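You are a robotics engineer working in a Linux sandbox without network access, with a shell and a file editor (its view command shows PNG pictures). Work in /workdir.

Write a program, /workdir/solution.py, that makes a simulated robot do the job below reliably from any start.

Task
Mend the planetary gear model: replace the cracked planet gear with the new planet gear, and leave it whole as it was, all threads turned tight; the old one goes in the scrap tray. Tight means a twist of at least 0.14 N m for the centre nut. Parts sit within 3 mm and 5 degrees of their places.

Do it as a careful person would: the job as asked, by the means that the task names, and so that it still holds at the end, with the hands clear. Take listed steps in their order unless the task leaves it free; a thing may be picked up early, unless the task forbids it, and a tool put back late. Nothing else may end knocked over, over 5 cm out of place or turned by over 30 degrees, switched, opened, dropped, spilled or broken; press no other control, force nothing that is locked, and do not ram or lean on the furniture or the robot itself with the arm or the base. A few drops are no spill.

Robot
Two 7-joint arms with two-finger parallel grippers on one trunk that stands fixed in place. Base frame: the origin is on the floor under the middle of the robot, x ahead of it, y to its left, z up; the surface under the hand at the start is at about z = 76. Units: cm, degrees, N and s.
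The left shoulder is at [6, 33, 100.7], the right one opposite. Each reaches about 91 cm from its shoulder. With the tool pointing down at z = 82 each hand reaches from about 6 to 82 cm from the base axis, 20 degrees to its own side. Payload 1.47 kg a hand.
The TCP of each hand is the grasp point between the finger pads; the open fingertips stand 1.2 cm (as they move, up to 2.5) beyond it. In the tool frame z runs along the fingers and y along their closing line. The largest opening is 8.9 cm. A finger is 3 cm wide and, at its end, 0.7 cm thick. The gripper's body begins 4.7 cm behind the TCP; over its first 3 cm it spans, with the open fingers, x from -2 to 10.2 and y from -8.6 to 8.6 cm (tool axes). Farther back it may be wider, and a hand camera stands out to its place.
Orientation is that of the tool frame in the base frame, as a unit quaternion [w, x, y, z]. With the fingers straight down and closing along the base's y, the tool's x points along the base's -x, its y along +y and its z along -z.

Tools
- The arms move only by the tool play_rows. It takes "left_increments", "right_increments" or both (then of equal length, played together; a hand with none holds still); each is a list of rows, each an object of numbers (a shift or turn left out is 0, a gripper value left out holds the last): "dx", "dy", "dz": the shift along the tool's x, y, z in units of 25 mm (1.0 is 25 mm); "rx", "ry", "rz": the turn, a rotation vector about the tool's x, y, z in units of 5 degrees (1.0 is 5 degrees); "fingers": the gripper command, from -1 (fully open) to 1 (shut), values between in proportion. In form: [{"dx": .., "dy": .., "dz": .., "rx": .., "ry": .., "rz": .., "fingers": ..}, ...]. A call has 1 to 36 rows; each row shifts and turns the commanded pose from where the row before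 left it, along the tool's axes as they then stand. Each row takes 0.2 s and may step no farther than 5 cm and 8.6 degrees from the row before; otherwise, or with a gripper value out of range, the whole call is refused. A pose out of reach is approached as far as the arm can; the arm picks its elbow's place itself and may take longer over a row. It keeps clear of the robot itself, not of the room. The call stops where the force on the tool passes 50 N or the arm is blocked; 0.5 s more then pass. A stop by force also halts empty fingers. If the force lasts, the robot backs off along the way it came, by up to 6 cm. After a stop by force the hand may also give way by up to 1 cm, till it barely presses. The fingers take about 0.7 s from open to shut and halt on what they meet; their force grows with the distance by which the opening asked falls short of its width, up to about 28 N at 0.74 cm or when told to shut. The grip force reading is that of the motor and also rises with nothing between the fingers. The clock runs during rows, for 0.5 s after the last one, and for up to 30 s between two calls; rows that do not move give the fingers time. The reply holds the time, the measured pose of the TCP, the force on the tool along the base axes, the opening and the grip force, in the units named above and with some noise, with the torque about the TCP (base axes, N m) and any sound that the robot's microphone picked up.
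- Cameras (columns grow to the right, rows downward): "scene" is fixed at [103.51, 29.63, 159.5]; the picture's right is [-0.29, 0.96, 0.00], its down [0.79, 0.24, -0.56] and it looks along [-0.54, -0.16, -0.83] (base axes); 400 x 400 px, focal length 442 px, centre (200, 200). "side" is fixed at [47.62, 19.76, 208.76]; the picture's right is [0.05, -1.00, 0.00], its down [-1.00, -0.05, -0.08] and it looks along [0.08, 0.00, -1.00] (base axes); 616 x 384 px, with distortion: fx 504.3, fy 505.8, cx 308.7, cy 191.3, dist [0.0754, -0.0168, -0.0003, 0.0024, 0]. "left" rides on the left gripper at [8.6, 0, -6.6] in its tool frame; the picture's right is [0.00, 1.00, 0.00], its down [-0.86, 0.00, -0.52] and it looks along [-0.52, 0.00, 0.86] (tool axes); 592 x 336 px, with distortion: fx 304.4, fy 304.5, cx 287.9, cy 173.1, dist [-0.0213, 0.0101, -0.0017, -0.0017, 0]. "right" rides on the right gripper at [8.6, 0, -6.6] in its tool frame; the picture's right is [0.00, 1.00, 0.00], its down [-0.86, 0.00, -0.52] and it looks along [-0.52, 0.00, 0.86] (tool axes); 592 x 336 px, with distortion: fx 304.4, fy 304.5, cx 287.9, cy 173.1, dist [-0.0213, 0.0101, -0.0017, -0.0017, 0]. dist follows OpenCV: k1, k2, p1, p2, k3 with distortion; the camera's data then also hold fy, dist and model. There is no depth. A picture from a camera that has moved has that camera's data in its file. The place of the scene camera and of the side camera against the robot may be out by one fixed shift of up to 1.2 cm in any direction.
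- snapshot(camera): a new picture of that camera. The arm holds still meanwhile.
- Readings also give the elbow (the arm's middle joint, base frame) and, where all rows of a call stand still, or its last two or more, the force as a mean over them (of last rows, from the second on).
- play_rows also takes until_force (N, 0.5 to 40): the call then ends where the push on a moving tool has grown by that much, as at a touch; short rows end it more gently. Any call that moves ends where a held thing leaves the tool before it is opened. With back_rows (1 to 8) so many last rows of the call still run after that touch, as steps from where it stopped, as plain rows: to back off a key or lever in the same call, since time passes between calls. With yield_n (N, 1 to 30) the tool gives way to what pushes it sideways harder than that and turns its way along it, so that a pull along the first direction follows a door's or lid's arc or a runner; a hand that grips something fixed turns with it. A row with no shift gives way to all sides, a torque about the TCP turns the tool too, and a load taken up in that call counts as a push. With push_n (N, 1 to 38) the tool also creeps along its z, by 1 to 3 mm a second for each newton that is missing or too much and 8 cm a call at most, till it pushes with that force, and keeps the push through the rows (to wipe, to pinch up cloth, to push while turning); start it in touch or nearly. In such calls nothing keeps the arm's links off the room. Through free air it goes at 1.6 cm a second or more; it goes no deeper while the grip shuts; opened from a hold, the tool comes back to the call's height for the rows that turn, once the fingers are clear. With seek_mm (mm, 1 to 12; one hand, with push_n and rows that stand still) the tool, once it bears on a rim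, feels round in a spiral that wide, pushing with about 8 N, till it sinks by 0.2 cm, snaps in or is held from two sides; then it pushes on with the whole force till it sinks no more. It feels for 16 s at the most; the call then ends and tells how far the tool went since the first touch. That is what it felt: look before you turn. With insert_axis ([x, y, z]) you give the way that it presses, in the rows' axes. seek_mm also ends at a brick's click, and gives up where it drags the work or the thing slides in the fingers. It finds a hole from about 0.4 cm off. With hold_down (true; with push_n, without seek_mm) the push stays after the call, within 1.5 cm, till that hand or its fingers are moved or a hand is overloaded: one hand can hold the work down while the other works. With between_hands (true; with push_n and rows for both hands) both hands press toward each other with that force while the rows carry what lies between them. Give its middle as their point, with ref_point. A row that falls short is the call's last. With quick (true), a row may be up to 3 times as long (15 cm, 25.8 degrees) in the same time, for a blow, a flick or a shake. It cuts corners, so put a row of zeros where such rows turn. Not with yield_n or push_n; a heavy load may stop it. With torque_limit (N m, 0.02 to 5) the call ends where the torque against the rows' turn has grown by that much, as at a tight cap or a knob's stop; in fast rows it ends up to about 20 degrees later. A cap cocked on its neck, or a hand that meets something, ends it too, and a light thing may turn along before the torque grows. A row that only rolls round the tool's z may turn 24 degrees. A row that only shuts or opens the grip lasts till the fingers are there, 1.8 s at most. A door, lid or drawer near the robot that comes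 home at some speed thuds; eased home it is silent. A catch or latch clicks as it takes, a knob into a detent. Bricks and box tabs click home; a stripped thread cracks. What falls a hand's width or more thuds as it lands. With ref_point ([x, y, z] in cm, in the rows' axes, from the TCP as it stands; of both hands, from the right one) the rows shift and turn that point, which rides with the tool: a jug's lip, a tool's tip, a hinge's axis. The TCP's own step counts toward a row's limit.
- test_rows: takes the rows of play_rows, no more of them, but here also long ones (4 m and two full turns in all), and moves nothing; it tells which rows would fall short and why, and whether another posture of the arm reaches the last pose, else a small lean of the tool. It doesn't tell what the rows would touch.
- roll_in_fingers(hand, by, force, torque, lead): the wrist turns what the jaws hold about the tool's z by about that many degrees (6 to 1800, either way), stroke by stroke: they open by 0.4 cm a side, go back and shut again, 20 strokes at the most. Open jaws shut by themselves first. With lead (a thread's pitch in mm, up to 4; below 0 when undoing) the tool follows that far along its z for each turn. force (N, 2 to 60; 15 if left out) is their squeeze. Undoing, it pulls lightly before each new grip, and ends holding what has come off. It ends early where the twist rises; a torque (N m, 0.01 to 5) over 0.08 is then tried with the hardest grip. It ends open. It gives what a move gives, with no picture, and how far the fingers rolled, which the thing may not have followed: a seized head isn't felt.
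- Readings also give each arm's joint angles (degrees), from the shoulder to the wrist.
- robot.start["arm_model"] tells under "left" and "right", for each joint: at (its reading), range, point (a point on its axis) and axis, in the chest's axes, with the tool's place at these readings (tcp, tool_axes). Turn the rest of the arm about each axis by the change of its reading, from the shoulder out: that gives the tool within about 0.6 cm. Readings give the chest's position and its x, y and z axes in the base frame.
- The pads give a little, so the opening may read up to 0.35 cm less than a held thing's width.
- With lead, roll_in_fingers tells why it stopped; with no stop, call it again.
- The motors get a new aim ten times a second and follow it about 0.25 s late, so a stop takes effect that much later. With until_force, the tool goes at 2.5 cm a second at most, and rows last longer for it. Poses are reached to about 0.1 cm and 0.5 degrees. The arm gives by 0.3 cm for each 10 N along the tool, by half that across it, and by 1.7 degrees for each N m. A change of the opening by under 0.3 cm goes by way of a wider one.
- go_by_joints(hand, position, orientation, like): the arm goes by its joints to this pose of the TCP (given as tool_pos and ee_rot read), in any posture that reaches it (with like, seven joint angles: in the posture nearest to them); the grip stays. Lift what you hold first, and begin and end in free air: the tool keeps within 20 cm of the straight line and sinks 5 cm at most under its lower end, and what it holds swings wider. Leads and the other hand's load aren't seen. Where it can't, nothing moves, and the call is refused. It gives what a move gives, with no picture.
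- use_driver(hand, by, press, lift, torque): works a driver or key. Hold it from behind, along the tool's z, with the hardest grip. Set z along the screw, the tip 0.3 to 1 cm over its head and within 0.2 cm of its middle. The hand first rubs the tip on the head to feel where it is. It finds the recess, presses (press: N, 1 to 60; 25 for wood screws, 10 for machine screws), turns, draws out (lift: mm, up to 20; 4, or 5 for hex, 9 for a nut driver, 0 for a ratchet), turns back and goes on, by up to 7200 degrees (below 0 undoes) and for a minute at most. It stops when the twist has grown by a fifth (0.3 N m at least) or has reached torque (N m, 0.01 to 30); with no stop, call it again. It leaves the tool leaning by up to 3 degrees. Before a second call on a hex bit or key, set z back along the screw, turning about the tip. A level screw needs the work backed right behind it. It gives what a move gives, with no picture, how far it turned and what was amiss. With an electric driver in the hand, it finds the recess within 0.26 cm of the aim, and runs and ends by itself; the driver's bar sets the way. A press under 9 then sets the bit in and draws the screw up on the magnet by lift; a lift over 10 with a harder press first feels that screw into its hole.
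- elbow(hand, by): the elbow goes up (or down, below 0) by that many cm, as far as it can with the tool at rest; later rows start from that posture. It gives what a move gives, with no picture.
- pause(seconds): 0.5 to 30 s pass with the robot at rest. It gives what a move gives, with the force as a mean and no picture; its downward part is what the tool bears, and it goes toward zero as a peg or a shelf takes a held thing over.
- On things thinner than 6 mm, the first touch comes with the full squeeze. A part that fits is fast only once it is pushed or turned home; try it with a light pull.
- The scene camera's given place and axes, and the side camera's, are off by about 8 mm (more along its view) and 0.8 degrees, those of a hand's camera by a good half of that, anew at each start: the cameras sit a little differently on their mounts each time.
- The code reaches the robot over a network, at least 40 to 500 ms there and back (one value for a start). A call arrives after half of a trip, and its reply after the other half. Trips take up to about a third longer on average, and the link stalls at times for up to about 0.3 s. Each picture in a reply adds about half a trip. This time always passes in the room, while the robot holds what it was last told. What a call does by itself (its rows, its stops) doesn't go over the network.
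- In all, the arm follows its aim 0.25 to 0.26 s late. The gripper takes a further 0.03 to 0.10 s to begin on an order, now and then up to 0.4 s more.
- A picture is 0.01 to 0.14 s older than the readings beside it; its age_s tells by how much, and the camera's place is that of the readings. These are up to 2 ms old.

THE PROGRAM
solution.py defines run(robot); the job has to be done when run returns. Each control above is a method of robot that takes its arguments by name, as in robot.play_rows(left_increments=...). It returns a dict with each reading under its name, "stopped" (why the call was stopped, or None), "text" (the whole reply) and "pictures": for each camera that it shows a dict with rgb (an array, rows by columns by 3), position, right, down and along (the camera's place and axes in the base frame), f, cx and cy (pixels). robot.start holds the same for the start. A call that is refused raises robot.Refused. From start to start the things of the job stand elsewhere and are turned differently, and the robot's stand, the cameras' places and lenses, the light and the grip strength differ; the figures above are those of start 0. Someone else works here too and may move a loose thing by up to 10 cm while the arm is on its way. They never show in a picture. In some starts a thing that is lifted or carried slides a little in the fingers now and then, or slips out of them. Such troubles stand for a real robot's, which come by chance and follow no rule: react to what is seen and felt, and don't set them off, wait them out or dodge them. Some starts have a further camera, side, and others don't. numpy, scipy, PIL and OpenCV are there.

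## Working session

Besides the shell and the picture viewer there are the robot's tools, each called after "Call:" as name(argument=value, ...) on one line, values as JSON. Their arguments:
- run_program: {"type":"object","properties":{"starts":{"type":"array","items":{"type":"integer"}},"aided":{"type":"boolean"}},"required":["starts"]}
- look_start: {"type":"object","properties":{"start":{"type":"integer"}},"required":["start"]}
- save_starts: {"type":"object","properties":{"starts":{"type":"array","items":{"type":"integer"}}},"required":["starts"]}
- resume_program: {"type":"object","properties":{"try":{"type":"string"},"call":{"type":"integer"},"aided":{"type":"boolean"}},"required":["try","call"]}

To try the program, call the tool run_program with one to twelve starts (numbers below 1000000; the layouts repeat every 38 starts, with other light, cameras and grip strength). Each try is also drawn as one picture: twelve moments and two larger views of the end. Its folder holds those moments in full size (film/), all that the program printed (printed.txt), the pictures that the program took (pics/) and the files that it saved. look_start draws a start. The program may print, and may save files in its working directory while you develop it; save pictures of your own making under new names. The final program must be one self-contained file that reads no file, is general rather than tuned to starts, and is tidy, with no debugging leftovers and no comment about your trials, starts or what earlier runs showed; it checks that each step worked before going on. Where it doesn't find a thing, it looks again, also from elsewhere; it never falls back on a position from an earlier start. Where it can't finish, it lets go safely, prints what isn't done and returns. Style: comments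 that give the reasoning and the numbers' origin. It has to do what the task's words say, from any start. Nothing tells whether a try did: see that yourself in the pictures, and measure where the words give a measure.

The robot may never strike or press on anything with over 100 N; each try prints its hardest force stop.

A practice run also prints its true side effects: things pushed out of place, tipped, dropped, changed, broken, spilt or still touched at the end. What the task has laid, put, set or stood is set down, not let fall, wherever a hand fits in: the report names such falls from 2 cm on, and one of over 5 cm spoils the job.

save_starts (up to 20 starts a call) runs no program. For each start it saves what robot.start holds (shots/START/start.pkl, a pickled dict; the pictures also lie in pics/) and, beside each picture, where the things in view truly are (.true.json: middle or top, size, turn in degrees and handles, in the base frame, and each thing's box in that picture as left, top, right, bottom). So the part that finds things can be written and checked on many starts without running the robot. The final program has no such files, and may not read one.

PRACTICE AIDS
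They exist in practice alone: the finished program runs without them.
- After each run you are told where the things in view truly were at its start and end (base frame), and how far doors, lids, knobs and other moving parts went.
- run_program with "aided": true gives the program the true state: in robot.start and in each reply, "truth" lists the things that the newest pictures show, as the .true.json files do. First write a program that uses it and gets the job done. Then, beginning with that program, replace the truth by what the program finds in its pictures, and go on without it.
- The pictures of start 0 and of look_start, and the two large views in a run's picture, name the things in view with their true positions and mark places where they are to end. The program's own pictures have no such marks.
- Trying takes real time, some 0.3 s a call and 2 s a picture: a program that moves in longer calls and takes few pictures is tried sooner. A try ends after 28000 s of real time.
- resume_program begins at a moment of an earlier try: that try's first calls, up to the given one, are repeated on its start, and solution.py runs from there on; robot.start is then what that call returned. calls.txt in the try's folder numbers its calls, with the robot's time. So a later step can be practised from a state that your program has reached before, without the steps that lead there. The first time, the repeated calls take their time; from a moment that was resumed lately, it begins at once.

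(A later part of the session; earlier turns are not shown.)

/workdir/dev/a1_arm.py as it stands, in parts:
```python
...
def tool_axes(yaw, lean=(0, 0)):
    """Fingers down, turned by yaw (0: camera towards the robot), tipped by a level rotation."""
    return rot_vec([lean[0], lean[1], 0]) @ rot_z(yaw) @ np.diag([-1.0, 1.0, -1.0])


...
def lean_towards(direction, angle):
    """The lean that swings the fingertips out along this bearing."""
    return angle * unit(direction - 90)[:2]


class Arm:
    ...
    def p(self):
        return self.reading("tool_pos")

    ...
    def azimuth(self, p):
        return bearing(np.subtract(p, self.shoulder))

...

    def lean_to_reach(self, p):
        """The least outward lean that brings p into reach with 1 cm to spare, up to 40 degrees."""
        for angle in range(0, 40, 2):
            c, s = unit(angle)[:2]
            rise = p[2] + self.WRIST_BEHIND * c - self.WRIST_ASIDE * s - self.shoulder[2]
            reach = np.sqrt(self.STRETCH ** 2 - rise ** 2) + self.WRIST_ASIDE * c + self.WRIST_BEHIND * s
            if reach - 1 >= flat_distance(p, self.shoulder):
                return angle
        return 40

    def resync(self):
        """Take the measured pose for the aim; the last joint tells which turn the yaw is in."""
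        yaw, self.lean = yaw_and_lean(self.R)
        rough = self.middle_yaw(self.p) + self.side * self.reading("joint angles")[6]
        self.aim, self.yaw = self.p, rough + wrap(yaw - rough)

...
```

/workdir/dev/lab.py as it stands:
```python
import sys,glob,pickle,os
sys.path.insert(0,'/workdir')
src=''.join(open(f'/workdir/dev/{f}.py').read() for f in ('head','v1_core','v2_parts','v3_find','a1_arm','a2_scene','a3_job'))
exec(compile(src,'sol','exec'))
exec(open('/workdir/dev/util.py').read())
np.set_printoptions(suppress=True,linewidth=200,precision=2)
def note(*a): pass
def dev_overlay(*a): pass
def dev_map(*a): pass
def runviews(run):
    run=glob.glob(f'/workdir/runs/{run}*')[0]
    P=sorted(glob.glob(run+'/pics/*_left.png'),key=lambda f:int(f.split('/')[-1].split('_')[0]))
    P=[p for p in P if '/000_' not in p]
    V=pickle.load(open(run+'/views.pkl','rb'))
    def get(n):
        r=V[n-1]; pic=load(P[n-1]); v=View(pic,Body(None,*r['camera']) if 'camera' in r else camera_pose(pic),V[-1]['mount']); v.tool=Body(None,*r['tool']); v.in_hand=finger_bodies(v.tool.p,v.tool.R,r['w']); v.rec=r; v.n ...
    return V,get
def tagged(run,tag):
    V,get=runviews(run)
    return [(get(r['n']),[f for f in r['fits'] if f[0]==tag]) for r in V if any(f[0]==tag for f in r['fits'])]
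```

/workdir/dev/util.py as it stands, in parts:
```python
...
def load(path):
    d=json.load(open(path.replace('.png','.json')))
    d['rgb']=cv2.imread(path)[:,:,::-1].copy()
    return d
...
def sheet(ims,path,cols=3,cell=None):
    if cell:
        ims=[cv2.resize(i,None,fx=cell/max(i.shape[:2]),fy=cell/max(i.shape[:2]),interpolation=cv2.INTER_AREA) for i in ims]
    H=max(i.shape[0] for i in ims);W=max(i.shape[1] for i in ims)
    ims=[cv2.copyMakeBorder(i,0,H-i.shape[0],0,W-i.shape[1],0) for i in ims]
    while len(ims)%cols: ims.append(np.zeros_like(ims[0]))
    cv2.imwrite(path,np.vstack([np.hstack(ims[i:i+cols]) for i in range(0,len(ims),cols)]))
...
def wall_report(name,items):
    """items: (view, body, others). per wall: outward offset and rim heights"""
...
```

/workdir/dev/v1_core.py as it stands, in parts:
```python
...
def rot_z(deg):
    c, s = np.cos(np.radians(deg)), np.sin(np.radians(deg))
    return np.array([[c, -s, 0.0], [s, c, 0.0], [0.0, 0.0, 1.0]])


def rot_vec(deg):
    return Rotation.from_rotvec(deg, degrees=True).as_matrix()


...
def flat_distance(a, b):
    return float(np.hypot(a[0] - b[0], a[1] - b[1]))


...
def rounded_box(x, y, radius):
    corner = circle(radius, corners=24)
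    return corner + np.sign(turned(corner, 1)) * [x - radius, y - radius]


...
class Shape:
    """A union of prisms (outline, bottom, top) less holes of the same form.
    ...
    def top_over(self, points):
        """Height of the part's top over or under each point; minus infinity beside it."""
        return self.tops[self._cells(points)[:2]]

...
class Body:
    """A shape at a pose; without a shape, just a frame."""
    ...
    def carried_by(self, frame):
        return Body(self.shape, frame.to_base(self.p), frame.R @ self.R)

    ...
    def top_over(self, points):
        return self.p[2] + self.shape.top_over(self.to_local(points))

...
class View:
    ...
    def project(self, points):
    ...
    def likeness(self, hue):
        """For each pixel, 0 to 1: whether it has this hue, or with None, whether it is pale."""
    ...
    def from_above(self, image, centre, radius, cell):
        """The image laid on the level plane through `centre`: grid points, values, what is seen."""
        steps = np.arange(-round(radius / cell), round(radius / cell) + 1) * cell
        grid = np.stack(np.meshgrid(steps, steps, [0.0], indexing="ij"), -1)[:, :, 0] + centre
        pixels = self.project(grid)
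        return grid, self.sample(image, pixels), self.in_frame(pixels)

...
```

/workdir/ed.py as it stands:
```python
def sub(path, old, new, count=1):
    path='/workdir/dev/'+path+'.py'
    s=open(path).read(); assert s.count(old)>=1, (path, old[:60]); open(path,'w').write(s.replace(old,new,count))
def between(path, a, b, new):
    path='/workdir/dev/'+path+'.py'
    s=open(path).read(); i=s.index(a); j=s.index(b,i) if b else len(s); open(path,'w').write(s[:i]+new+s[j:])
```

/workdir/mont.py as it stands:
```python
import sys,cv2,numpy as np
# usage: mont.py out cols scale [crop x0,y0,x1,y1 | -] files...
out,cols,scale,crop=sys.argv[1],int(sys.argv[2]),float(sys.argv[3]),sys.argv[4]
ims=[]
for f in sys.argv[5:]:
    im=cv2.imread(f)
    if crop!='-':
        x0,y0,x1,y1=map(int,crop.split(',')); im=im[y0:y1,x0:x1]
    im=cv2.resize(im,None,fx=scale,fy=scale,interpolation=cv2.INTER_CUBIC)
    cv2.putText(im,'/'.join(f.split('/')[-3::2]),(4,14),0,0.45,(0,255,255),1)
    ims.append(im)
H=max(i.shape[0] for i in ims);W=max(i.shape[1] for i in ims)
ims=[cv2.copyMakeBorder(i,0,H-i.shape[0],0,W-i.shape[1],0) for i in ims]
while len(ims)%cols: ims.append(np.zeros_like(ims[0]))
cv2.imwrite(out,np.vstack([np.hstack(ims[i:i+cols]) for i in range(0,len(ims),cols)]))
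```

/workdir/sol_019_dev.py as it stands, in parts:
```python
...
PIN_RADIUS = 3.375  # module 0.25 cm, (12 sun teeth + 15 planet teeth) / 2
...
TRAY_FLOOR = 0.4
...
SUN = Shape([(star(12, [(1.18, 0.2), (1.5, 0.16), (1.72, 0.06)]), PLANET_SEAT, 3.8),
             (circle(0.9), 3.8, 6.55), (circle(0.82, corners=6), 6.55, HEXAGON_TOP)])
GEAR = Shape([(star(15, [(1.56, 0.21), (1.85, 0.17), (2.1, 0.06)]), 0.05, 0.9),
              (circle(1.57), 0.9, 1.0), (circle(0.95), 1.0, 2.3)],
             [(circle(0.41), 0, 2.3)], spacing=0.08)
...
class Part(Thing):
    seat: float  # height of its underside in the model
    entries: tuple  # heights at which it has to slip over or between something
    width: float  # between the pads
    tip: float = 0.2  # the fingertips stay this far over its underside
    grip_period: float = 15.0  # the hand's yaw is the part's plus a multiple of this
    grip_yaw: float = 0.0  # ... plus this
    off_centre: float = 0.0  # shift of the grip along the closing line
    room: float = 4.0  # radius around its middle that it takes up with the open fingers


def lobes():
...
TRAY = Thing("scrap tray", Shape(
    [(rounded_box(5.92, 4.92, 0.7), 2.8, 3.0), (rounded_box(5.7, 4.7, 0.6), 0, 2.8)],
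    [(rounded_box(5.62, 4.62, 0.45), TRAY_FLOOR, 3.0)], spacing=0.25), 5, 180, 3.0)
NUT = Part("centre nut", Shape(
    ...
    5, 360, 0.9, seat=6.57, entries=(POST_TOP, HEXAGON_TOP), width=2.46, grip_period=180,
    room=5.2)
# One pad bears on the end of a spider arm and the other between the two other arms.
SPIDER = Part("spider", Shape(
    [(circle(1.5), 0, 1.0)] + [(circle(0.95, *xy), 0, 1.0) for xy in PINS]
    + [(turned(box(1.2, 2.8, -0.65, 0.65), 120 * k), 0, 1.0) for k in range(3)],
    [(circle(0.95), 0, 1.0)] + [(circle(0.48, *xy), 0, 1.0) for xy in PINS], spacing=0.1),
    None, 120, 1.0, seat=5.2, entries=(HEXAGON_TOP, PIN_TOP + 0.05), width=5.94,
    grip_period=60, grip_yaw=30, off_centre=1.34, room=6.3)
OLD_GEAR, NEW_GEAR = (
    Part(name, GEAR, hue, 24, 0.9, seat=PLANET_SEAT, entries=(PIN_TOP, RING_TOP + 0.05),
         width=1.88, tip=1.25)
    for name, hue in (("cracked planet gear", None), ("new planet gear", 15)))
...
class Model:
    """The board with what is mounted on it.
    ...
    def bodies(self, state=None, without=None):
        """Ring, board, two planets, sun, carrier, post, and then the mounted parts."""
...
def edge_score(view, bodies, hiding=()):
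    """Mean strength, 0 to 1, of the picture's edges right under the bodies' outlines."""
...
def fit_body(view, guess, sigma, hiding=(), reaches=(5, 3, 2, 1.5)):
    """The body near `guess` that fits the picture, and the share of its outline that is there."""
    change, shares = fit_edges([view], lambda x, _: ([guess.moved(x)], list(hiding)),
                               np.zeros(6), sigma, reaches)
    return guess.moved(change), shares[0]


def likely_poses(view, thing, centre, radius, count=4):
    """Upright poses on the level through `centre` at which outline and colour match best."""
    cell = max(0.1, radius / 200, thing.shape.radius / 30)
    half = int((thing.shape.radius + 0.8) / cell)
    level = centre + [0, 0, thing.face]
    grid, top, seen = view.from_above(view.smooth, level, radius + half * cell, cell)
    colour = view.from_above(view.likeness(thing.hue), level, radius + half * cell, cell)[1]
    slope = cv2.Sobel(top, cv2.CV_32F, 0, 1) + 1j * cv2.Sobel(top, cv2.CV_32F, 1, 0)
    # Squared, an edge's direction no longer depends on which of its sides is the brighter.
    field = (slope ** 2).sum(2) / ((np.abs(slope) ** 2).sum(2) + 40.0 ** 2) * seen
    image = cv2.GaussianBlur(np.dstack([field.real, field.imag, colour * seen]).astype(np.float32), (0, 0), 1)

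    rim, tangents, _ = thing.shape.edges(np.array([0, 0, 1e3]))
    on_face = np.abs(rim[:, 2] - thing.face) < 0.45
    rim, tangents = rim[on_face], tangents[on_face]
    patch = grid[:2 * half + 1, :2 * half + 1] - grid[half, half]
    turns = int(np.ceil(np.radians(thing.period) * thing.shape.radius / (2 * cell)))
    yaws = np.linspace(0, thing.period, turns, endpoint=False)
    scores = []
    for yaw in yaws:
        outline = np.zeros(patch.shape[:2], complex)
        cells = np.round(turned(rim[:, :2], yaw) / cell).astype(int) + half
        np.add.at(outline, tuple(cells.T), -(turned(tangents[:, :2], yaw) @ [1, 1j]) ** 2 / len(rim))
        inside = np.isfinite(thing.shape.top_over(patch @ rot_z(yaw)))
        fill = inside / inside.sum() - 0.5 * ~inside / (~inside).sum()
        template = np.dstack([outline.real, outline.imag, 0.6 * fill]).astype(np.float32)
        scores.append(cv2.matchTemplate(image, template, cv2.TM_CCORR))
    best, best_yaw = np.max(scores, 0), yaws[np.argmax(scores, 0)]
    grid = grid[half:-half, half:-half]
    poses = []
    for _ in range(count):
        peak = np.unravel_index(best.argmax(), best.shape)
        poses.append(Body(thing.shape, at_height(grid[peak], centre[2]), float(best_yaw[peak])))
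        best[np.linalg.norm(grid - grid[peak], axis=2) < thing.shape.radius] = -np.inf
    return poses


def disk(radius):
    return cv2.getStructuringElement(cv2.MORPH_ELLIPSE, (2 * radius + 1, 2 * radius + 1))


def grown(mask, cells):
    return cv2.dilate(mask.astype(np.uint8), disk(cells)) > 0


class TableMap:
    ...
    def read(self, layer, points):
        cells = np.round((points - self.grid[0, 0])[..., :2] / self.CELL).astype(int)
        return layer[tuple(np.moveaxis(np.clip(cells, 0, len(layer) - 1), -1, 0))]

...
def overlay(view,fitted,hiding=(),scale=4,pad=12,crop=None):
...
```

View /tmp/m.png

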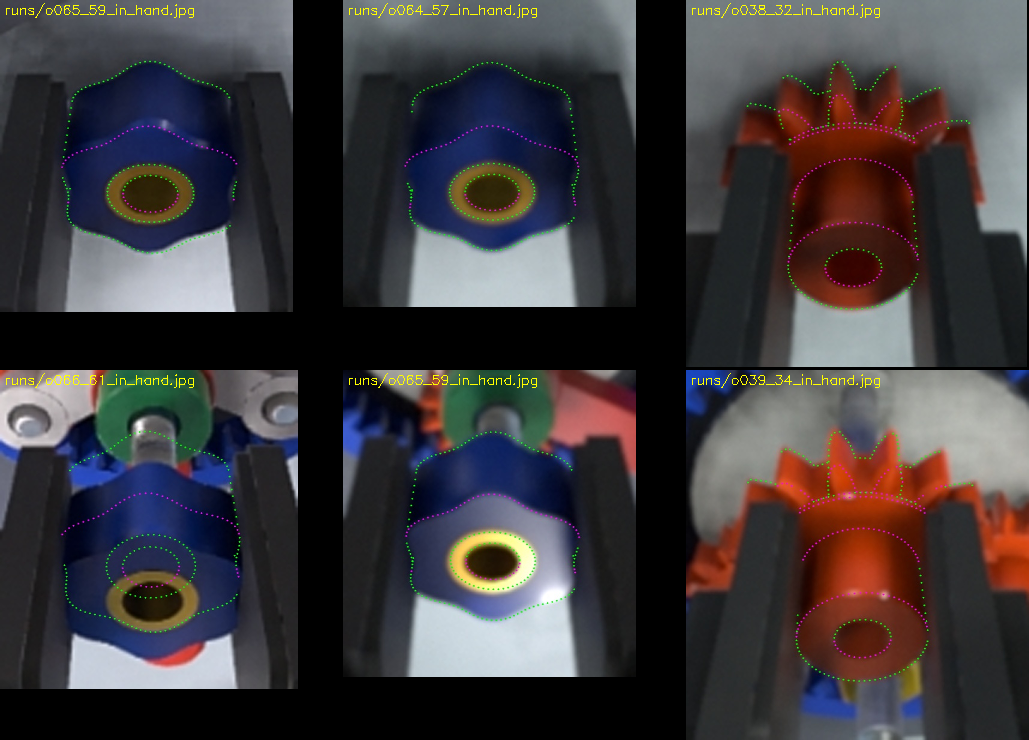

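```bash
cd /workdir
grep -h "confirm scrap" runs/02[23]*/log.txt | awk '{printf "%s ", $(NF-2)} END{print ""}'; ls runs/023_start5/*tray*; python mont.py /tmp/m.png 2 0.65 - runs/023_start5/o010*tray* $(ls runs/023_start5/o034*tray* | head -1) $(ls runs/023_start5/o039*tray* | head -1) runs/023_start9/o010*tray*
```

```text
0.82 0.7 0.63 0.78 0.57 0.63 0.84 0.52 0.6 0.91 0.72 0.74 0.71 0.77 0.54 0.86 0.83 0.62 0.71 0.65 0.45 0.12 0.59 0.42 0.28 0.14 0.49 0.56 0.65 0.65 0.65 0.49 0.54 0.49 0.71 0.69 0.73 
runs/023_start5/o010_7_scrap_tray.jpg
runs/023_start5/o030_25_scrap_tray.jpg
runs/023_start5/o034_29_scrap_tray.jpg
runs/023_start5/o034_30_scrap_tray.jpg
runs/023_start5/o035_31_scrap_tray.jpg
runs/023_start5/o039_35_scrap_tray.jpg
runs/023_start5/o039_36_scrap_tray.jpg
runs/023_start5/o039_37_scrap_tray.jpg
runs/023_start5/o040_38_scrap_tray.jpg
runs/023_start5/o044_42_scrap_tray.jpg
```

View /tmp/m.png

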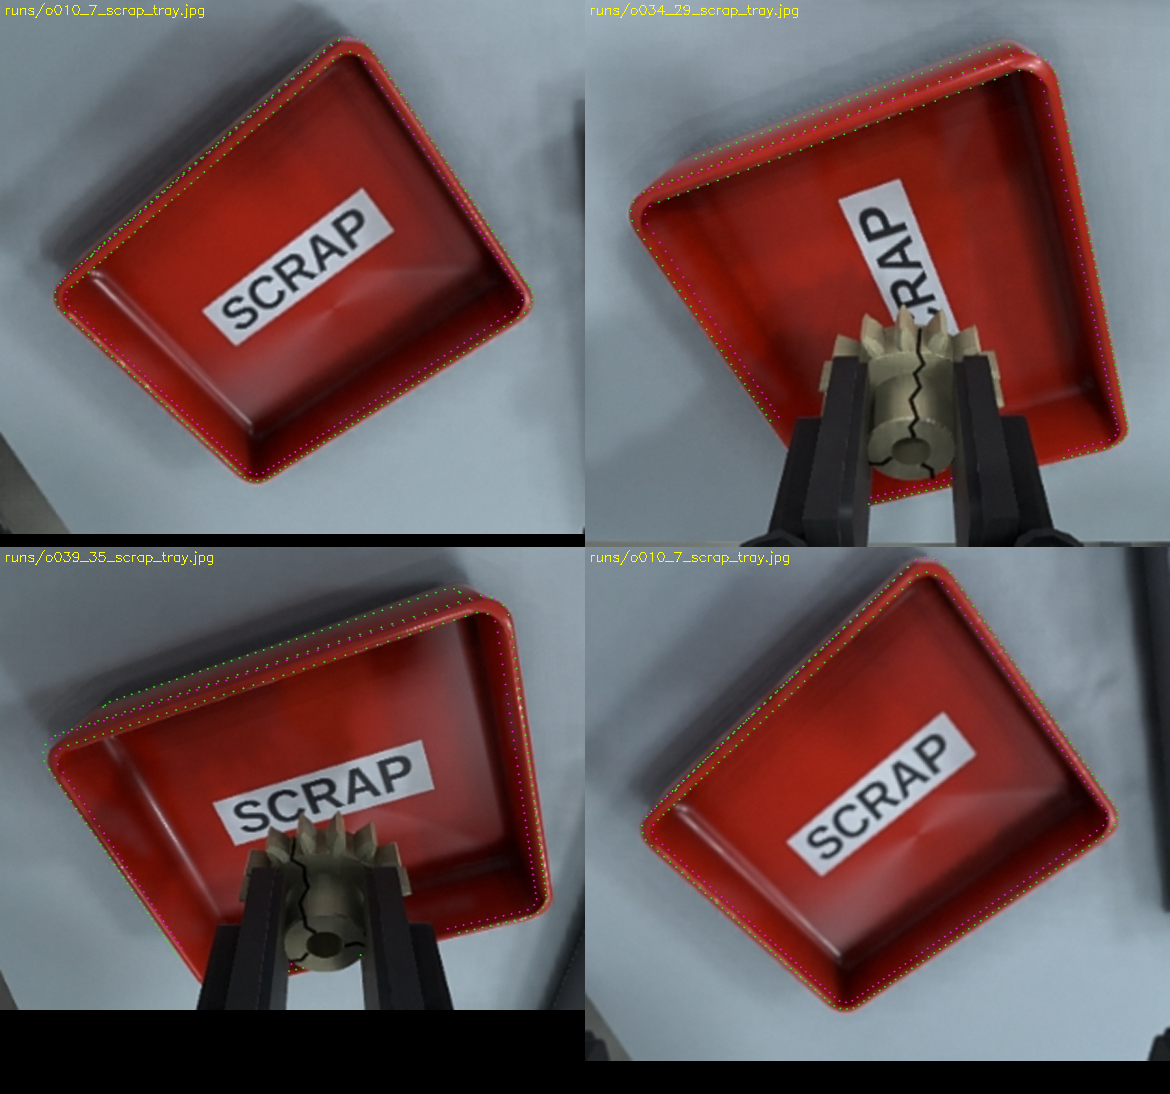

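```bash
cd /workdir && cat > /tmp/t1.py <<'E'
exec(open('/workdir/dev/lab.py').read())
truth={'023_start3':(74.0,44.5,-64),'023_start5':(73,36.3,-70),'023_start7':(69.7,38.8,-75),'023_start8':(73.7,36.9,-78),'023_start9':(65.6,35.6,-67),'023_start11':(63.4,37.3,-72),'023_start30':(78.7,38.9,-92),'022_start0':(75.2,37.6,-65),'022_start1':(74.6,37,-90)}
data=[]
for run,(x,y,a) in truth.items():
    for v,f in tagged(run,'scrap tray'):
        data.append((run,v,Body(None,[x,y,v.rec['state'][2]],a)))
def test(shape,rep=False):
    items=[];S=[];E=[]
    for run,v,t in data:
        hid=[]
        if v.rec['held']: hid=[Body(GEAR,[0,0,3.72],np.diag([-1.,1,-1])).carried_by(v.tool)]
        b,s=fit_body(v,Body(shape,t.p,t.R),[.5,.5,.01,.01,.01,8],hid)
        S.append(s);E.append(flat_distance(b.p,t.p)); items.append((v,Body(shape,t.p,b.R),hid))
    print('share min %.2f mean %.2f err max %.2f mean %.2f'%(min(S),np.mean(S),max(E),np.mean(E)))
    if rep: wall_report('tray',items)
test(TRAY.shape,True)
for name,sh in dict(
 a=Shape([(rounded_box(5.92,4.92,0.7),2.75,2.9)],[(rounded_box(5.62,4.62,0.45),0,3.0)],spacing=.25),
 b=Shape([(rounded_box(5.95,4.95,0.75),2.75,2.92),(rounded_box(5.7,4.7,0.6),0,2.75)],[(rounded_box(5.55,4.55,0.45),TRAY_FLOOR,3.0)],spacing=.25),
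 c=Shape([(rounded_box(5.95,4.95,0.75),2.7,2.9),(rounded_box(5.8,4.8,0.6),0,2.7)],[(rounded_box(5.58,4.58,0.45),TRAY_FLOOR,3.0)],spacing=.25),
 ).items():
    print(name); test(sh,True)
E
python /tmp/t1.py
```

```text
share min 0.50 mean 0.71 err max 0.20 mean 0.09
tray wall0 n=6204 out +0.062 z0 2.8+0.22(1400) z1 3.0-0.08(4804) med|r| 0.60
tray wall1 n=1314 out +0.034 z0 0+0.10(1284) z1 2.8+0.00(0) med|r| 0.79
tray wall2 n=4569 out -0.101 z0 0.4+0.00(0) z1 3.0+0.03(4569) med|r| 0.87
a
share min 0.47 mean 0.74 err max 0.19 mean 0.10
tray wall0 n=6204 out +0.058 z0 2.75+0.25(1401) z1 2.9+0.02(4803) med|r| 0.59
tray wall1 n=25 out -0.079 z0 0+0.00(0) z1 3.0+0.00(0) med|r| 0.66
b
share min 0.52 mean 0.74 err max 0.12 mean 0.07
tray wall0 n=6161 out +0.045 z0 2.75+0.30(1326) z1 2.92-0.02(4835) med|r| 0.59
tray wall1 n=1276 out +0.025 z0 0+0.05(1208) z1 2.75+0.00(0) med|r| 0.72
tray wall2 n=521 out -0.065 z0 0.4-0.02(445) z1 3.0+0.00(0) med|r| 2.11
c
share min 0.46 mean 0.70 err max 0.14 mean 0.08
tray wall0 n=6164 out +0.041 z0 2.7+0.34(1328) z1 2.9+0.00(4836) med|r| 0.60
tray wall1 n=1316 out +0.071 z0 0+0.78(1286) z1 2.7+0.00(0) med|r| 0.80
tray wall2 n=3202 out -0.132 z0 0.4-0.06(3126) z1 3.0+0.00(0) med|r| 1.28
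```

```bash
cd /workdir && cat > /tmp/t2.py <<'E'
exec(open('/tmp/t1.py').read().split("test(TRAY.shape,True)")[0])
for o,zt,zb,i,cr,w in [(5.98,2.9,2.8,5.6,.75,5.7),(6.0,2.9,2.75,5.6,.75,5.7),(6.0,2.9,2.75,5.66,.75,5.75),(5.96,2.95,2.85,5.6,.7,5.7),(5.96,2.95,2.85,5.55,.7,5.7),(6.0,2.9,2.8,5.55,.85,5.7),(6.0,2.85,2.75,5.55,.7,5.7)]:
    print(o,zt,zb,i,cr,w,end=' ')
    test(Shape([(rounded_box(o,o-1,cr),zb,zt),(rounded_box(w,w-1,0.6),0,zb)],[(rounded_box(i,i-1,0.45),TRAY_FLOOR,zt)],spacing=.25))
E
python /tmp/t2.py
```

```text
5.98 2.9 2.8 5.6 0.75 5.7 share min 0.43 mean 0.71 err max 0.13 mean 0.07
6.0 2.9 2.75 5.6 0.75 5.7 share min 0.53 mean 0.72 err max 0.13 mean 0.06
6.0 2.9 2.75 5.66 0.75 5.75 share min 0.54 mean 0.78 err max 0.13 mean 0.05
5.96 2.95 2.85 5.6 0.7 5.7 share min 0.44 mean 0.71 err max 0.16 mean 0.07
5.96 2.95 2.85 5.55 0.7 5.7 share min 0.39 mean 0.68 err max 0.16 mean 0.07
6.0 2.9 2.8 5.55 0.85 5.7 share min 0.43 mean 0.67 err max 0.18 mean 0.07
6.0 2.85 2.75 5.55 0.7 5.7 share min 0.41 mean 0.65 err max 0.17 mean 0.07
```

```bash
cd /workdir && grep -E "model \[|=====|stage|grip " runs/023_start3/log.txt | sed -n '8,40p' | sed 's/  */ /g; s/\[ /[/g; s/ \]/]/g' | cut -c1-150; cat > /tmp/t3.py <<'E'
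exec(open('/workdir/dev/lab.py').read())
V,get=runviews('023_start3')
ims=[]
for n in (44,48):
    v=get(n); m=Model(); m.state=V[n]['state'].copy(); m.mounted=[NEW_GEAR]+([SPIDER] if n>45 else [])
    bs=m.bodies(); sun=bs[4]; oth=[b for b in bs if b is not sun]
    print(n,m.state,[ (a,round(edge_score(v,[Body(SUN,sun.p,m.state[3]+a)],oth),2)) for a in range(44,66,2)])
    c=v.project(sun.p+[0,0,6]).astype(int)
    ims.append(overlay(v,[sun],oth,scale=7,crop=(c[0]-45,c[1]-60,c[0]+45,c[1]+45)))
sheet(ims,'/tmp/m.png',2)
E
python /tmp/t3.py
```

```text
 model [66.82 20.99 76.04 -90.21 -0.04 -0.2 59.68 0.1] [0.77 0.84 0.8 0.86 0.45 0.67 0.47 0.93 0.87 0.68 1. 0.75]
grip centre nut [66.87 21.02 87.65] 30 [-0. 0.] w 2.6 F [0.4 0. 0.3]
===== taking the crank collar off t 378.2
 model [66.73 20.79 76.04 -90.25 -0.14 -0.42 60.03 0.1] [0.69 0.91 0.81 0.84 0.68 0.72 0.73 0.95 0.89 0.62 0.85]
grip crank collar [66.74 20.78 86.53] 165 [-0. -0.] w 2.22 F [-0.7 0. 0.1]
===== taking the sun crank off t 429.3
 model [66.74 20.77 76.04 -90.29 -0.06 -0.38 59.8 0.1] [0.75 0.81 0.8 0.81 0.68 0.71 0.83 0.91 0.89 0.7]
grip sun crank [66.76 20.76 85.3] 149 [-0. -0.] w 2.47 F [0.3 -1. -0.1]
===== taking the spider off t 478.9
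 model [66.72 20.75 76.04 -90.29 -0.18 -0.15 59.18 0.1] [0.71 0.9 0.7 0.82 0.62 0.7 0.81 0.81 0.92]
grip spider [66.76 19.4 83.58] 180 [-0. -0.] w 5.9 F [-0.2 -0.3 -0.1]
===== scrapping the cracked gear t 531.0
 model [66.73 20.75 76.04 -90.35 -0.55 0.51 57.86 0.1] [0.76 0.9 0.8 0.88 0.65 0.85 0.83 0.8]
grip cracked planet gear [66.69 17.38 82.7] 90 [-0. 0.] w 1.88 F [-0.4 0.5 -0.1]
===== putting the new planet gear on t 589.2
grip new planet gear [75.43 -3.55 80.21] 156 [-8. -18.] w 1.87 F [-0.3 -0.2 1.1]
grip new planet gear [66.26 35.89 79.83] 181 [0. -0.] w 1.89 F [-0.8 0.1 -0.2]
 model [66.73 20.78 76.04 -90.41 -2.47 3.64 57.86 0.1] [0.92 0.98 0.9 0.84 0.6 0.78 0.94]
 stage new planet gear 0 [0 0 0] short -0.17 off(tool) [0.04 0.06] F [-0.4 -0.4 -0.5]
 stage new planet gear 1 [0 0 0] short 0.09 off(tool) [0.02 -0.02] F [0.6 -0.1 -1.5]
 model [66.74 20.81 76.04 -90.39 -2.39 4.9 58.19 0.1] [0.9 0.99 0.81 0.86 0.63 0.97 0.9]
===== putting the spider on t 694.4
grip spider [66.89 1.83 78.34] 179 [-0. -0.] w 5.93 F [-0.6 -0.8 0.]
 model [66.71 20.76 76.04 -90.41 -2.42 4.58 56.34 0.1] [0.87 0.83 0.81 0.88 0.64 0.64 0.58 0.83]
 stage spider 0 [0 0 0] short 0.02 off(tool) [0.01 0.04] F [0.5 0.4 -0.1]
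 stage spider 1 [0 0 0] short 0.13 off(tool) [-0. 0.06] F [-0.5 -0.3 -1.4]
 model [66.72 20.76 76.04 -90.38 -2.44 4.23 56.75 0.1] [0.74 0.86 0.72 0.87 0.62 0.77 0.79 0.75]
===== putting the sun crank on t 763.4
grip sun crank [50.13 14.18 78.71] 150 [-0. -0.] w 2.42 F [-0.4 0.1 0.3]
 model [66.73 20.75 76.04 -90.45 -2.34 4.28 56.75 0.1] [0.8 0.94 0.76 0.82 0. 0.82 0. 0.77 0.76]
 stage sun crank 0 [0 0 0] short 0.07 off(tool) [-0.01 0.04] F [0.7 0.3 -0.1]
 stage sun crank 1 [0 0 0] short 1.15 off(tool) [0.03 -0.04] F [0.8 0.2 -0.7]
 stage sun crank 1 [0 0 0] short 1.15 off(tool) [0.06 -0.04] F [0.6 0.2 -1.3]
44 [ 66.74  20.81  76.04 -90.39  -2.39   4.9   58.19   0.1 ] [(44, np.float64(0.45)), (46, np.float64(0.48)), (48, np.float64(0.5)), (50, np.float64(0.48)), (52, np.float64(0.47)), (54, np.float64(0.43)), (56, np.float64(0.42)), (58, np.float64(0.4)), (60, np.float64(0.41)), (62, np.float64(0.41)), (64, np.float64(0.42))]
48 [ 66.72  20.76  76.04 -90.38  -2.44   4.23  56.75   0.1 ] [(44, np.float64(0.4)), (46, np.float64(0.46)), (48, np.float64(0.52)), (50, np.float64(0.47)), (52, np.float64(0.42)), (54, np.float64(0.4)), (56, np.float64(0.44)), (58, np.float64(0.43)), (60, np.float64(0.4)), (62, np.float64(0.37)), (64, np.float64(0.36))]
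```

View /tmp/m.png

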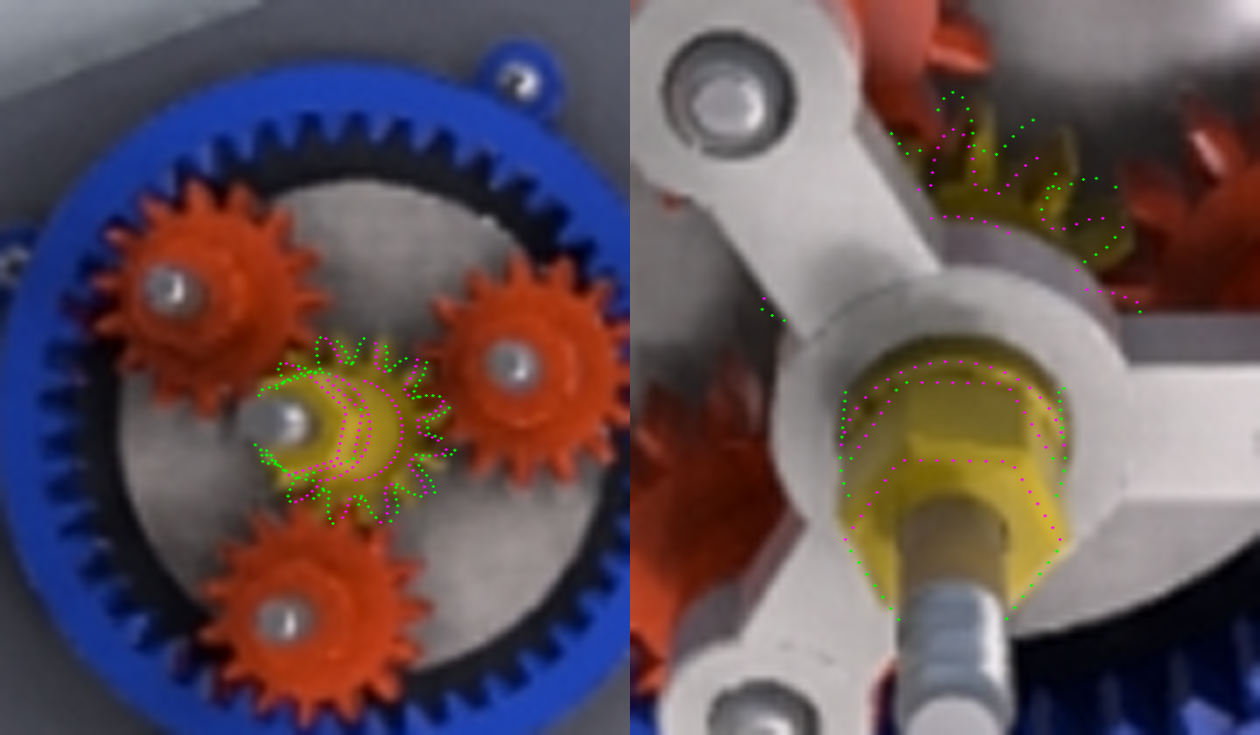

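```bash
cd /workdir && rm -rf dev_bak2 && cp -r dev dev_bak2 && cat ed.py build.py && grep -h "  model \[" runs/02[23]*/log.txt | sed 's/.*\] \[//' | awk '{print $2}' | sort -n | head -8 | tr '\n' ' '; python - <<'E'
import pickle
s=pickle.load(open('/workdir/shots/0/start.pkl','rb'))
m=s['arm_model']['left']
print({k:m[k] for k in ('range',)})
E
for s in 022_start0 022_start1 022_start6 023_start3 023_start5 023_start7 023_start11 023_start30; do echo $s; grep -h "^grip" runs/$s/log.txt | sed 's/  */ /g; s/\[ /[/g' | awk -F'[][]' '{split($2,a," "); printf "%s(%.0f,%.0f) ", substr($1,6,9), a[1],a[2]} END{print ""}' | cut -c90-; done
```

```text
def sub(path, old, new, count=1):
    path='/workdir/dev/'+path+'.py'
    s=open(path).read(); assert s.count(old)>=1, (path, old[:60]); open(path,'w').write(s.replace(old,new,count))
def between(path, a, b, new):
    path='/workdir/dev/'+path+'.py'
    s=open(path).read(); i=s.index(a); j=s.index(b,i) if b else len(s); open(path,'w').write(s[:i]+new+s[j:])
"""build.py dev|final [extra file]: joins the pieces into solution.py"""
import sys,re
mode=sys.argv[1]
src=''.join(open(f'dev/{f}.py').read() for f in ('head','v1_core','v2_parts','v3_find','a1_arm','a2_scene','a3_job'))
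if mode=='dev':
    u=open('dev/util.py').read()
    src+=open('dev/devtools.py').read()+u[u.index('def overlay'):u.index('def sheet')]
    for f in sys.argv[2:]: src+=open(f).read()
else:
    src=''.join(l for l in src.splitlines(True) if not l.rstrip().endswith('# dev'))
open('solution.py','w').write(src); compile(src,'solution.py','exec'); print(mode,src.count('\n'),'lines')
0.38 0.43 0.45 0.47 0.5 0.52 0.6 0.64 {'range': [[-175.0, 175.0], [-116.0, 118.0], [-175.0, 175.0], [-3.0, 181.0], [-175.0, 175.0], [-95.0, 178.0], [-175.0, 175.0]]}
022_start0
ane(60,-5) new plane(62,31) spider (46,11) sun crank(64,2) crank col(54,31) centre nu(54,1) 
022_start1
ane(71,-12) new plane(65,31) spider (64,-3) sun crank(55,17) crank col(58,25) centre nu(58,7) 
022_start6
ane(69,1) spider (70,8) sun crank(53,27) crank col(58,17) centre nu(67,41) 
023_start3
ane(75,-4) new plane(66,36) spider (67,2) sun crank(50,14) sun crank(63,39) crank col(52,19) centre nu(53,30) centre nu(52,23) 
023_start5
d p(53,9) cracked p(53,9) new plane(63,-10) spider (65,-2) sun crank(50,17) crank col(53,24) centre nu(60,31) 
023_start7
ane(60,0) new plane(62,-5) spider (46,15) sun crank(50,1) crank col(67,2) centre nu(48,26) 
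023_start11
ane(60,0) new plane(54,32) spider (50,-3) sun crank(40,17) crank col(66,2) centre nu(70,23) 
023_start30
ane(72,1) new plane(61,36) spider (66,37) sun crank(62,6) crank col(52,26) centre nu(52,20) centre nu(51,19) 
```

```bash
cd /workdir && python - <<'E'
from ed import *
# ---- parts
sub('v2_parts', """    [(rounded_box(5.92, 4.92, 0.7), 2.8, 3.0), (rounded_box(5.7, 4.7, 0.6), 0, 2.8)],
    [(rounded_box(5.62, 4.62, 0.45), TRAY_FLOOR, 3.0)], spacing=0.25), 5, 180, 3.0)""",
"""    [(rounded_box(6.0, 5.0, 0.75), 2.75, 2.9), (rounded_box(5.75, 4.75, 0.6), 0, 2.75)],
    [(rounded_box(5.66, 4.66, 0.45), TRAY_FLOOR, 2.9)], spacing=0.25), 5, 180, 2.9)""")
sub('v2_parts', """    room: float = 4.0  # radius around its middle that it takes up with the open fingers
""", """    room: float = 4.0  # radius around its middle that it takes up with the open fingers
    key: float = np.inf  # radius of the hexagon, pins or teeth that it has to line up with
""")
sub('v2_parts', "    room=5.2)", "    room=5.2, key=0.8)")
sub('v2_parts', "off_centre=1.34, room=6.3)", "off_centre=1.34, room=6.3, key=PIN_RADIUS)")
sub('v2_parts', "width=1.88, tip=1.25)", "width=1.88, tip=1.25, key=1.5)")

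# ---- finding
between('v3_find', 'def likely_poses', '    rim, tangents, _ =', '''def evidence(view, hue, centre, radius, cell):
    """The level plane through `centre` as grid points and an image of edge direction and colour."""
    grid, top, seen = view.from_above(view.smooth, centre, radius, cell)
    colour = view.from_above(view.likeness(hue), centre, radius, cell)[1]
    # Squared, an edge's direction no longer depends on which of its sides is the brighter.
    field = (slopes(top) ** 2).sum(2) / ((np.abs(slopes(top)) ** 2).sum(2) + 40.0 ** 2)
    image = np.dstack([field.real, field.imag, colour]) * seen[..., None]
    return grid, cv2.GaussianBlur(image.astype(np.float32), (0, 0), 1)


def slopes(image):
    return cv2.Sobel(image, cv2.CV_32F, 0, 1) + 1j * cv2.Sobel(image, cv2.CV_32F, 1, 0)


def match(image, outline, inside):
    """For each shift, how well an evidence image shows this outline, coloured inside only."""
    fill = inside / inside.sum() - 0.5 * ~inside / (~inside).sum()
    template = np.dstack([outline.real, outline.imag, 0.6 * fill]).astype(np.float32)
    return cv2.matchTemplate(image, template, cv2.TM_CCORR)


def likely_poses(view, thing, centre, radius, count=4):
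    """Upright poses on the level through `centre` at which outline and colour match best."""
    cell = max(0.1, radius / 200, thing.shape.radius / 30)
    half = int((thing.shape.radius + 0.8) / cell)
    grid, image = evidence(view, thing.hue, centre + [0, 0, thing.face], radius + half * cell, cell)
''')
between('v3_find', "        inside = np.isfinite(thing.shape.top_over(patch", "    best, best_yaw", '''        scores.append(match(image, outline, np.isfinite(thing.shape.top_over(patch @ rot_z(yaw)))))
''')
sub('v3_find', '''def disk(radius):''', '''def tumbled_poses(views, part, centre, floor):
    """Poses in any attitude, within 3 cm of `centre` and over floor(points), that suit the views."""
    cell, shape = 0.15, part.shape
    cloud = shape.cloud - shape.middle
    half = int(1.3 * np.linalg.norm(cloud, axis=1).max() / cell) + 3
    steps = np.arange(-3, 3.01, cell)
    places = centre + np.stack(np.meshgrid(steps, steps, steps), -1).reshape(-1, 3)
    places = places[places[:, 2] > floor(places) + 0.3]
    reach = round(6 / cell)

    def cells(view, points, origin):
        """Where the points' rays cross the level plane through `centre`, in cells from origin's."""
        rays = np.vstack([points, origin]) - view.p
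        flat = rays[:, :2] * (centre[2] - view.p[2]) / rays[:, 2:] / cell
        return np.round(flat[:-1] - flat[-1]).astype(int)

    images = [evidence(view, part.hue, centre, (reach + half) * cell, cell)[1] for view in views]
    shifts = [tuple((np.clip(cells(view, places, centre), -reach, reach) + reach).T) for view in views]

    def best_place(R, middle):
        total = 0
        for view, image, shift in zip(views, images, shifts):
            mask = np.zeros((2 * half + 1,) * 2, np.float32)
            mask[tuple((np.clip(cells(view, middle + cloud @ R.T, middle), -half, half) + half).T)] = 1
            mask = cv2.morphologyEx(mask, cv2.MORPH_CLOSE, np.ones((3, 3)))
            outline = slopes(cv2.GaussianBlur(mask, (0, 0), 0.8)) ** 2
            total = total + match(image, outline / np.abs(outline).sum(), mask > 0)[shift]
        return total.max(), R, places[total.argmax()]

    # The less symmetric the part, the more attitudes it takes to get within about 15 degrees.
    random = np.random.default_rng(0)
    attitudes = Rotation.from_quat(random.normal(size=(int(200 + 4 * part.period), 4))).as_matrix()
    ranked = sorted((best_place(R, centre) for R in attitudes), key=lambda found: -found[0])
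    poses = []
    for score, R, middle in ranked:
        if all(R[:, 2] @ pose.R[:, 2] < 0.87 for pose in poses):
            for spread in np.repeat([0, 10, 5, 2.5], [1, 20, 15, 10]):
                trial = best_place(rot_vec(random.normal(size=3) * spread) @ R, middle)
                if trial[0] > score or not spread:
                    score, R, middle = trial
            poses.append(Body(shape, middle - R @ shape.middle, R))
        if len(poses) == 6:
            break
    return poses


def changed_places(before, after, centre):
    """Points on the level through `centre` where two views from one pose differ, largest first."""
    (grid, old, seen), (_, new, _) = (
        view.from_above(np.log(view.smooth + 10), centre, 35, 0.25) for view in (before, after))
    change = new - old - np.median((new - old)[seen], axis=0)
    changed = (np.abs(cv2.GaussianBlur(change, (0, 0), 1.5)).max(2) > 0.15) & seen
    count, labels = cv2.connectedComponents(grown(changed, 2).astype(np.uint8))
    sizes = np.bincount(labels[changed], minlength=count)
    # The smallest part covers 35 cells.
    return [grid[labels == k].mean(0) for k in np.argsort(-sizes) if sizes[k] > 15]


def disk(radius):''')

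# ---- arm
between('a1_arm', '    def lean_to_reach', '    def resync', '''    def reaches(self, p, R):
        """Whether the stretched arm has 1 cm to spare with the TCP at this pose."""
        x, y, z = (p - self.shoulder) @ R
        return np.hypot(np.hypot(x, y) - self.WRIST_ASIDE, z - self.WRIST_BEHIND) < self.STRETCH - 1

    def lean_to_reach(self, p):
        """The least outward lean that brings p into reach, up to 40 degrees."""
        return next((angle for angle in range(0, 40, 2)
                     if self.reaches(p, tool_axes(0, lean_towards(self.azimuth(p), angle)))), 40)

''')
E
grep -n "def reaches" -A10 dev/a1_arm.py | head -5
```

```text
68:    def reaches(self, p, R):
69-        """Whether the stretched arm has 1 cm to spare with the TCP at this pose."""
70-        x, y, z = (p - self.shoulder) @ R
71-        return np.hypot(np.hypot(x, y) - self.WRIST_ASIDE, z - self.WRIST_BEHIND) < self.STRETCH - 1
72-
```

```bash
cd /workdir && grep -h -B4 -A5 "MISHAP" runs/022_start6/log.txt | cut -c1-260; grep -l "left the\|leaves the" runs/*/log.txt; grep -h "STOP" runs/02[0-3]*/log.txt | cut -c1-250 | head
```

```text
  look 24 t 357.8 [71.7 26.  85.4] yaw 150 lean [-0. -0.] w 2.42
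   grasp [-0.    0.02  2.76] share 0.79 tilt 2.7 off axis [-0.02  0.04 -0.01]
   pose cost 0
   carry 17.0 3 [14 14 13  8  8  6  5]
MISHAP taking the sun crank off the sun crank has left the fingers
   STOP 366.6 stopped in row 3 (left hand): the held thing left the tool; the commanded pose is now the measured one [] [54.32 27.15 80.61] w 0.0
  look 25 t 373.1 [ 54.1  27.6 109. ] yaw 173 lean [ -3. -25.] w 8.85
  look 26 t 377.1 [54.3 27.1 91. ] yaw 173 lean [0. 0.] w 8.85
   confirm sun crank [53.04 27.45 76.05] -35.3 tilt 0.0 share 0.76 colour 0.99
===== taking the spider off t 377.1
runs/014_start4/log.txt
runs/016_start11/log.txt
runs/017_start11/log.txt
runs/022_start6/log.txt
   STOP 316.3 stopped in row 9 (left hand): the torque grew by the amount asked; the commanded pose is now the measured one [] [66.84 21.02 87.58] w 2.6
   STOP 881.9 stopped in row 22 (left hand): the torque grew by the amount asked; the commanded pose is now the measured one [] [61.76 15.96 87.39] w 2.61
   STOP 981.6 stopped in row 21 (left hand): the torque grew by the amount asked; the commanded pose is now the measured one [] [71.81 15.83 87.37] w 2.6
   STOP 366.6 stopped in row 3 (left hand): the held thing left the tool; the commanded pose is now the measured one [] [54.32 27.15 80.61] w 0.0
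   STOP 870.4 stopped in row 22 (left hand): the torque grew by the amount asked; the commanded pose is now the measured one [] [71.84 25.91 87.37] w 2.59
   STOP 960.0 stopped in row 21 (left hand): the torque grew by the amount asked; the commanded pose is now the measured one [] [56.64 16.07 87.74] w 2.58
   STOP 1436.5 stopped in row 21 (left hand): the torque grew by the amount asked; the commanded pose is now the measured one [] [66.67 20.73 87.49] w 2.6
   STOP 1036.7 stopped in row 21 (left hand): the torque grew by the amount asked; the commanded pose is now the measured one [] [66.37 21.19 87.27] w 2.59
   STOP 1021.7 stopped in row 11 (left hand): the torque grew by the amount asked; the commanded pose is now the measured one [] [66.58 15.89 87.67] w 2.61
   STOP 1021.3 stopped in row 23 (left hand): the torque grew by the amount asked; the commanded pose is now the measured one [] [61.79 16.13 87.34] w 2.59
```

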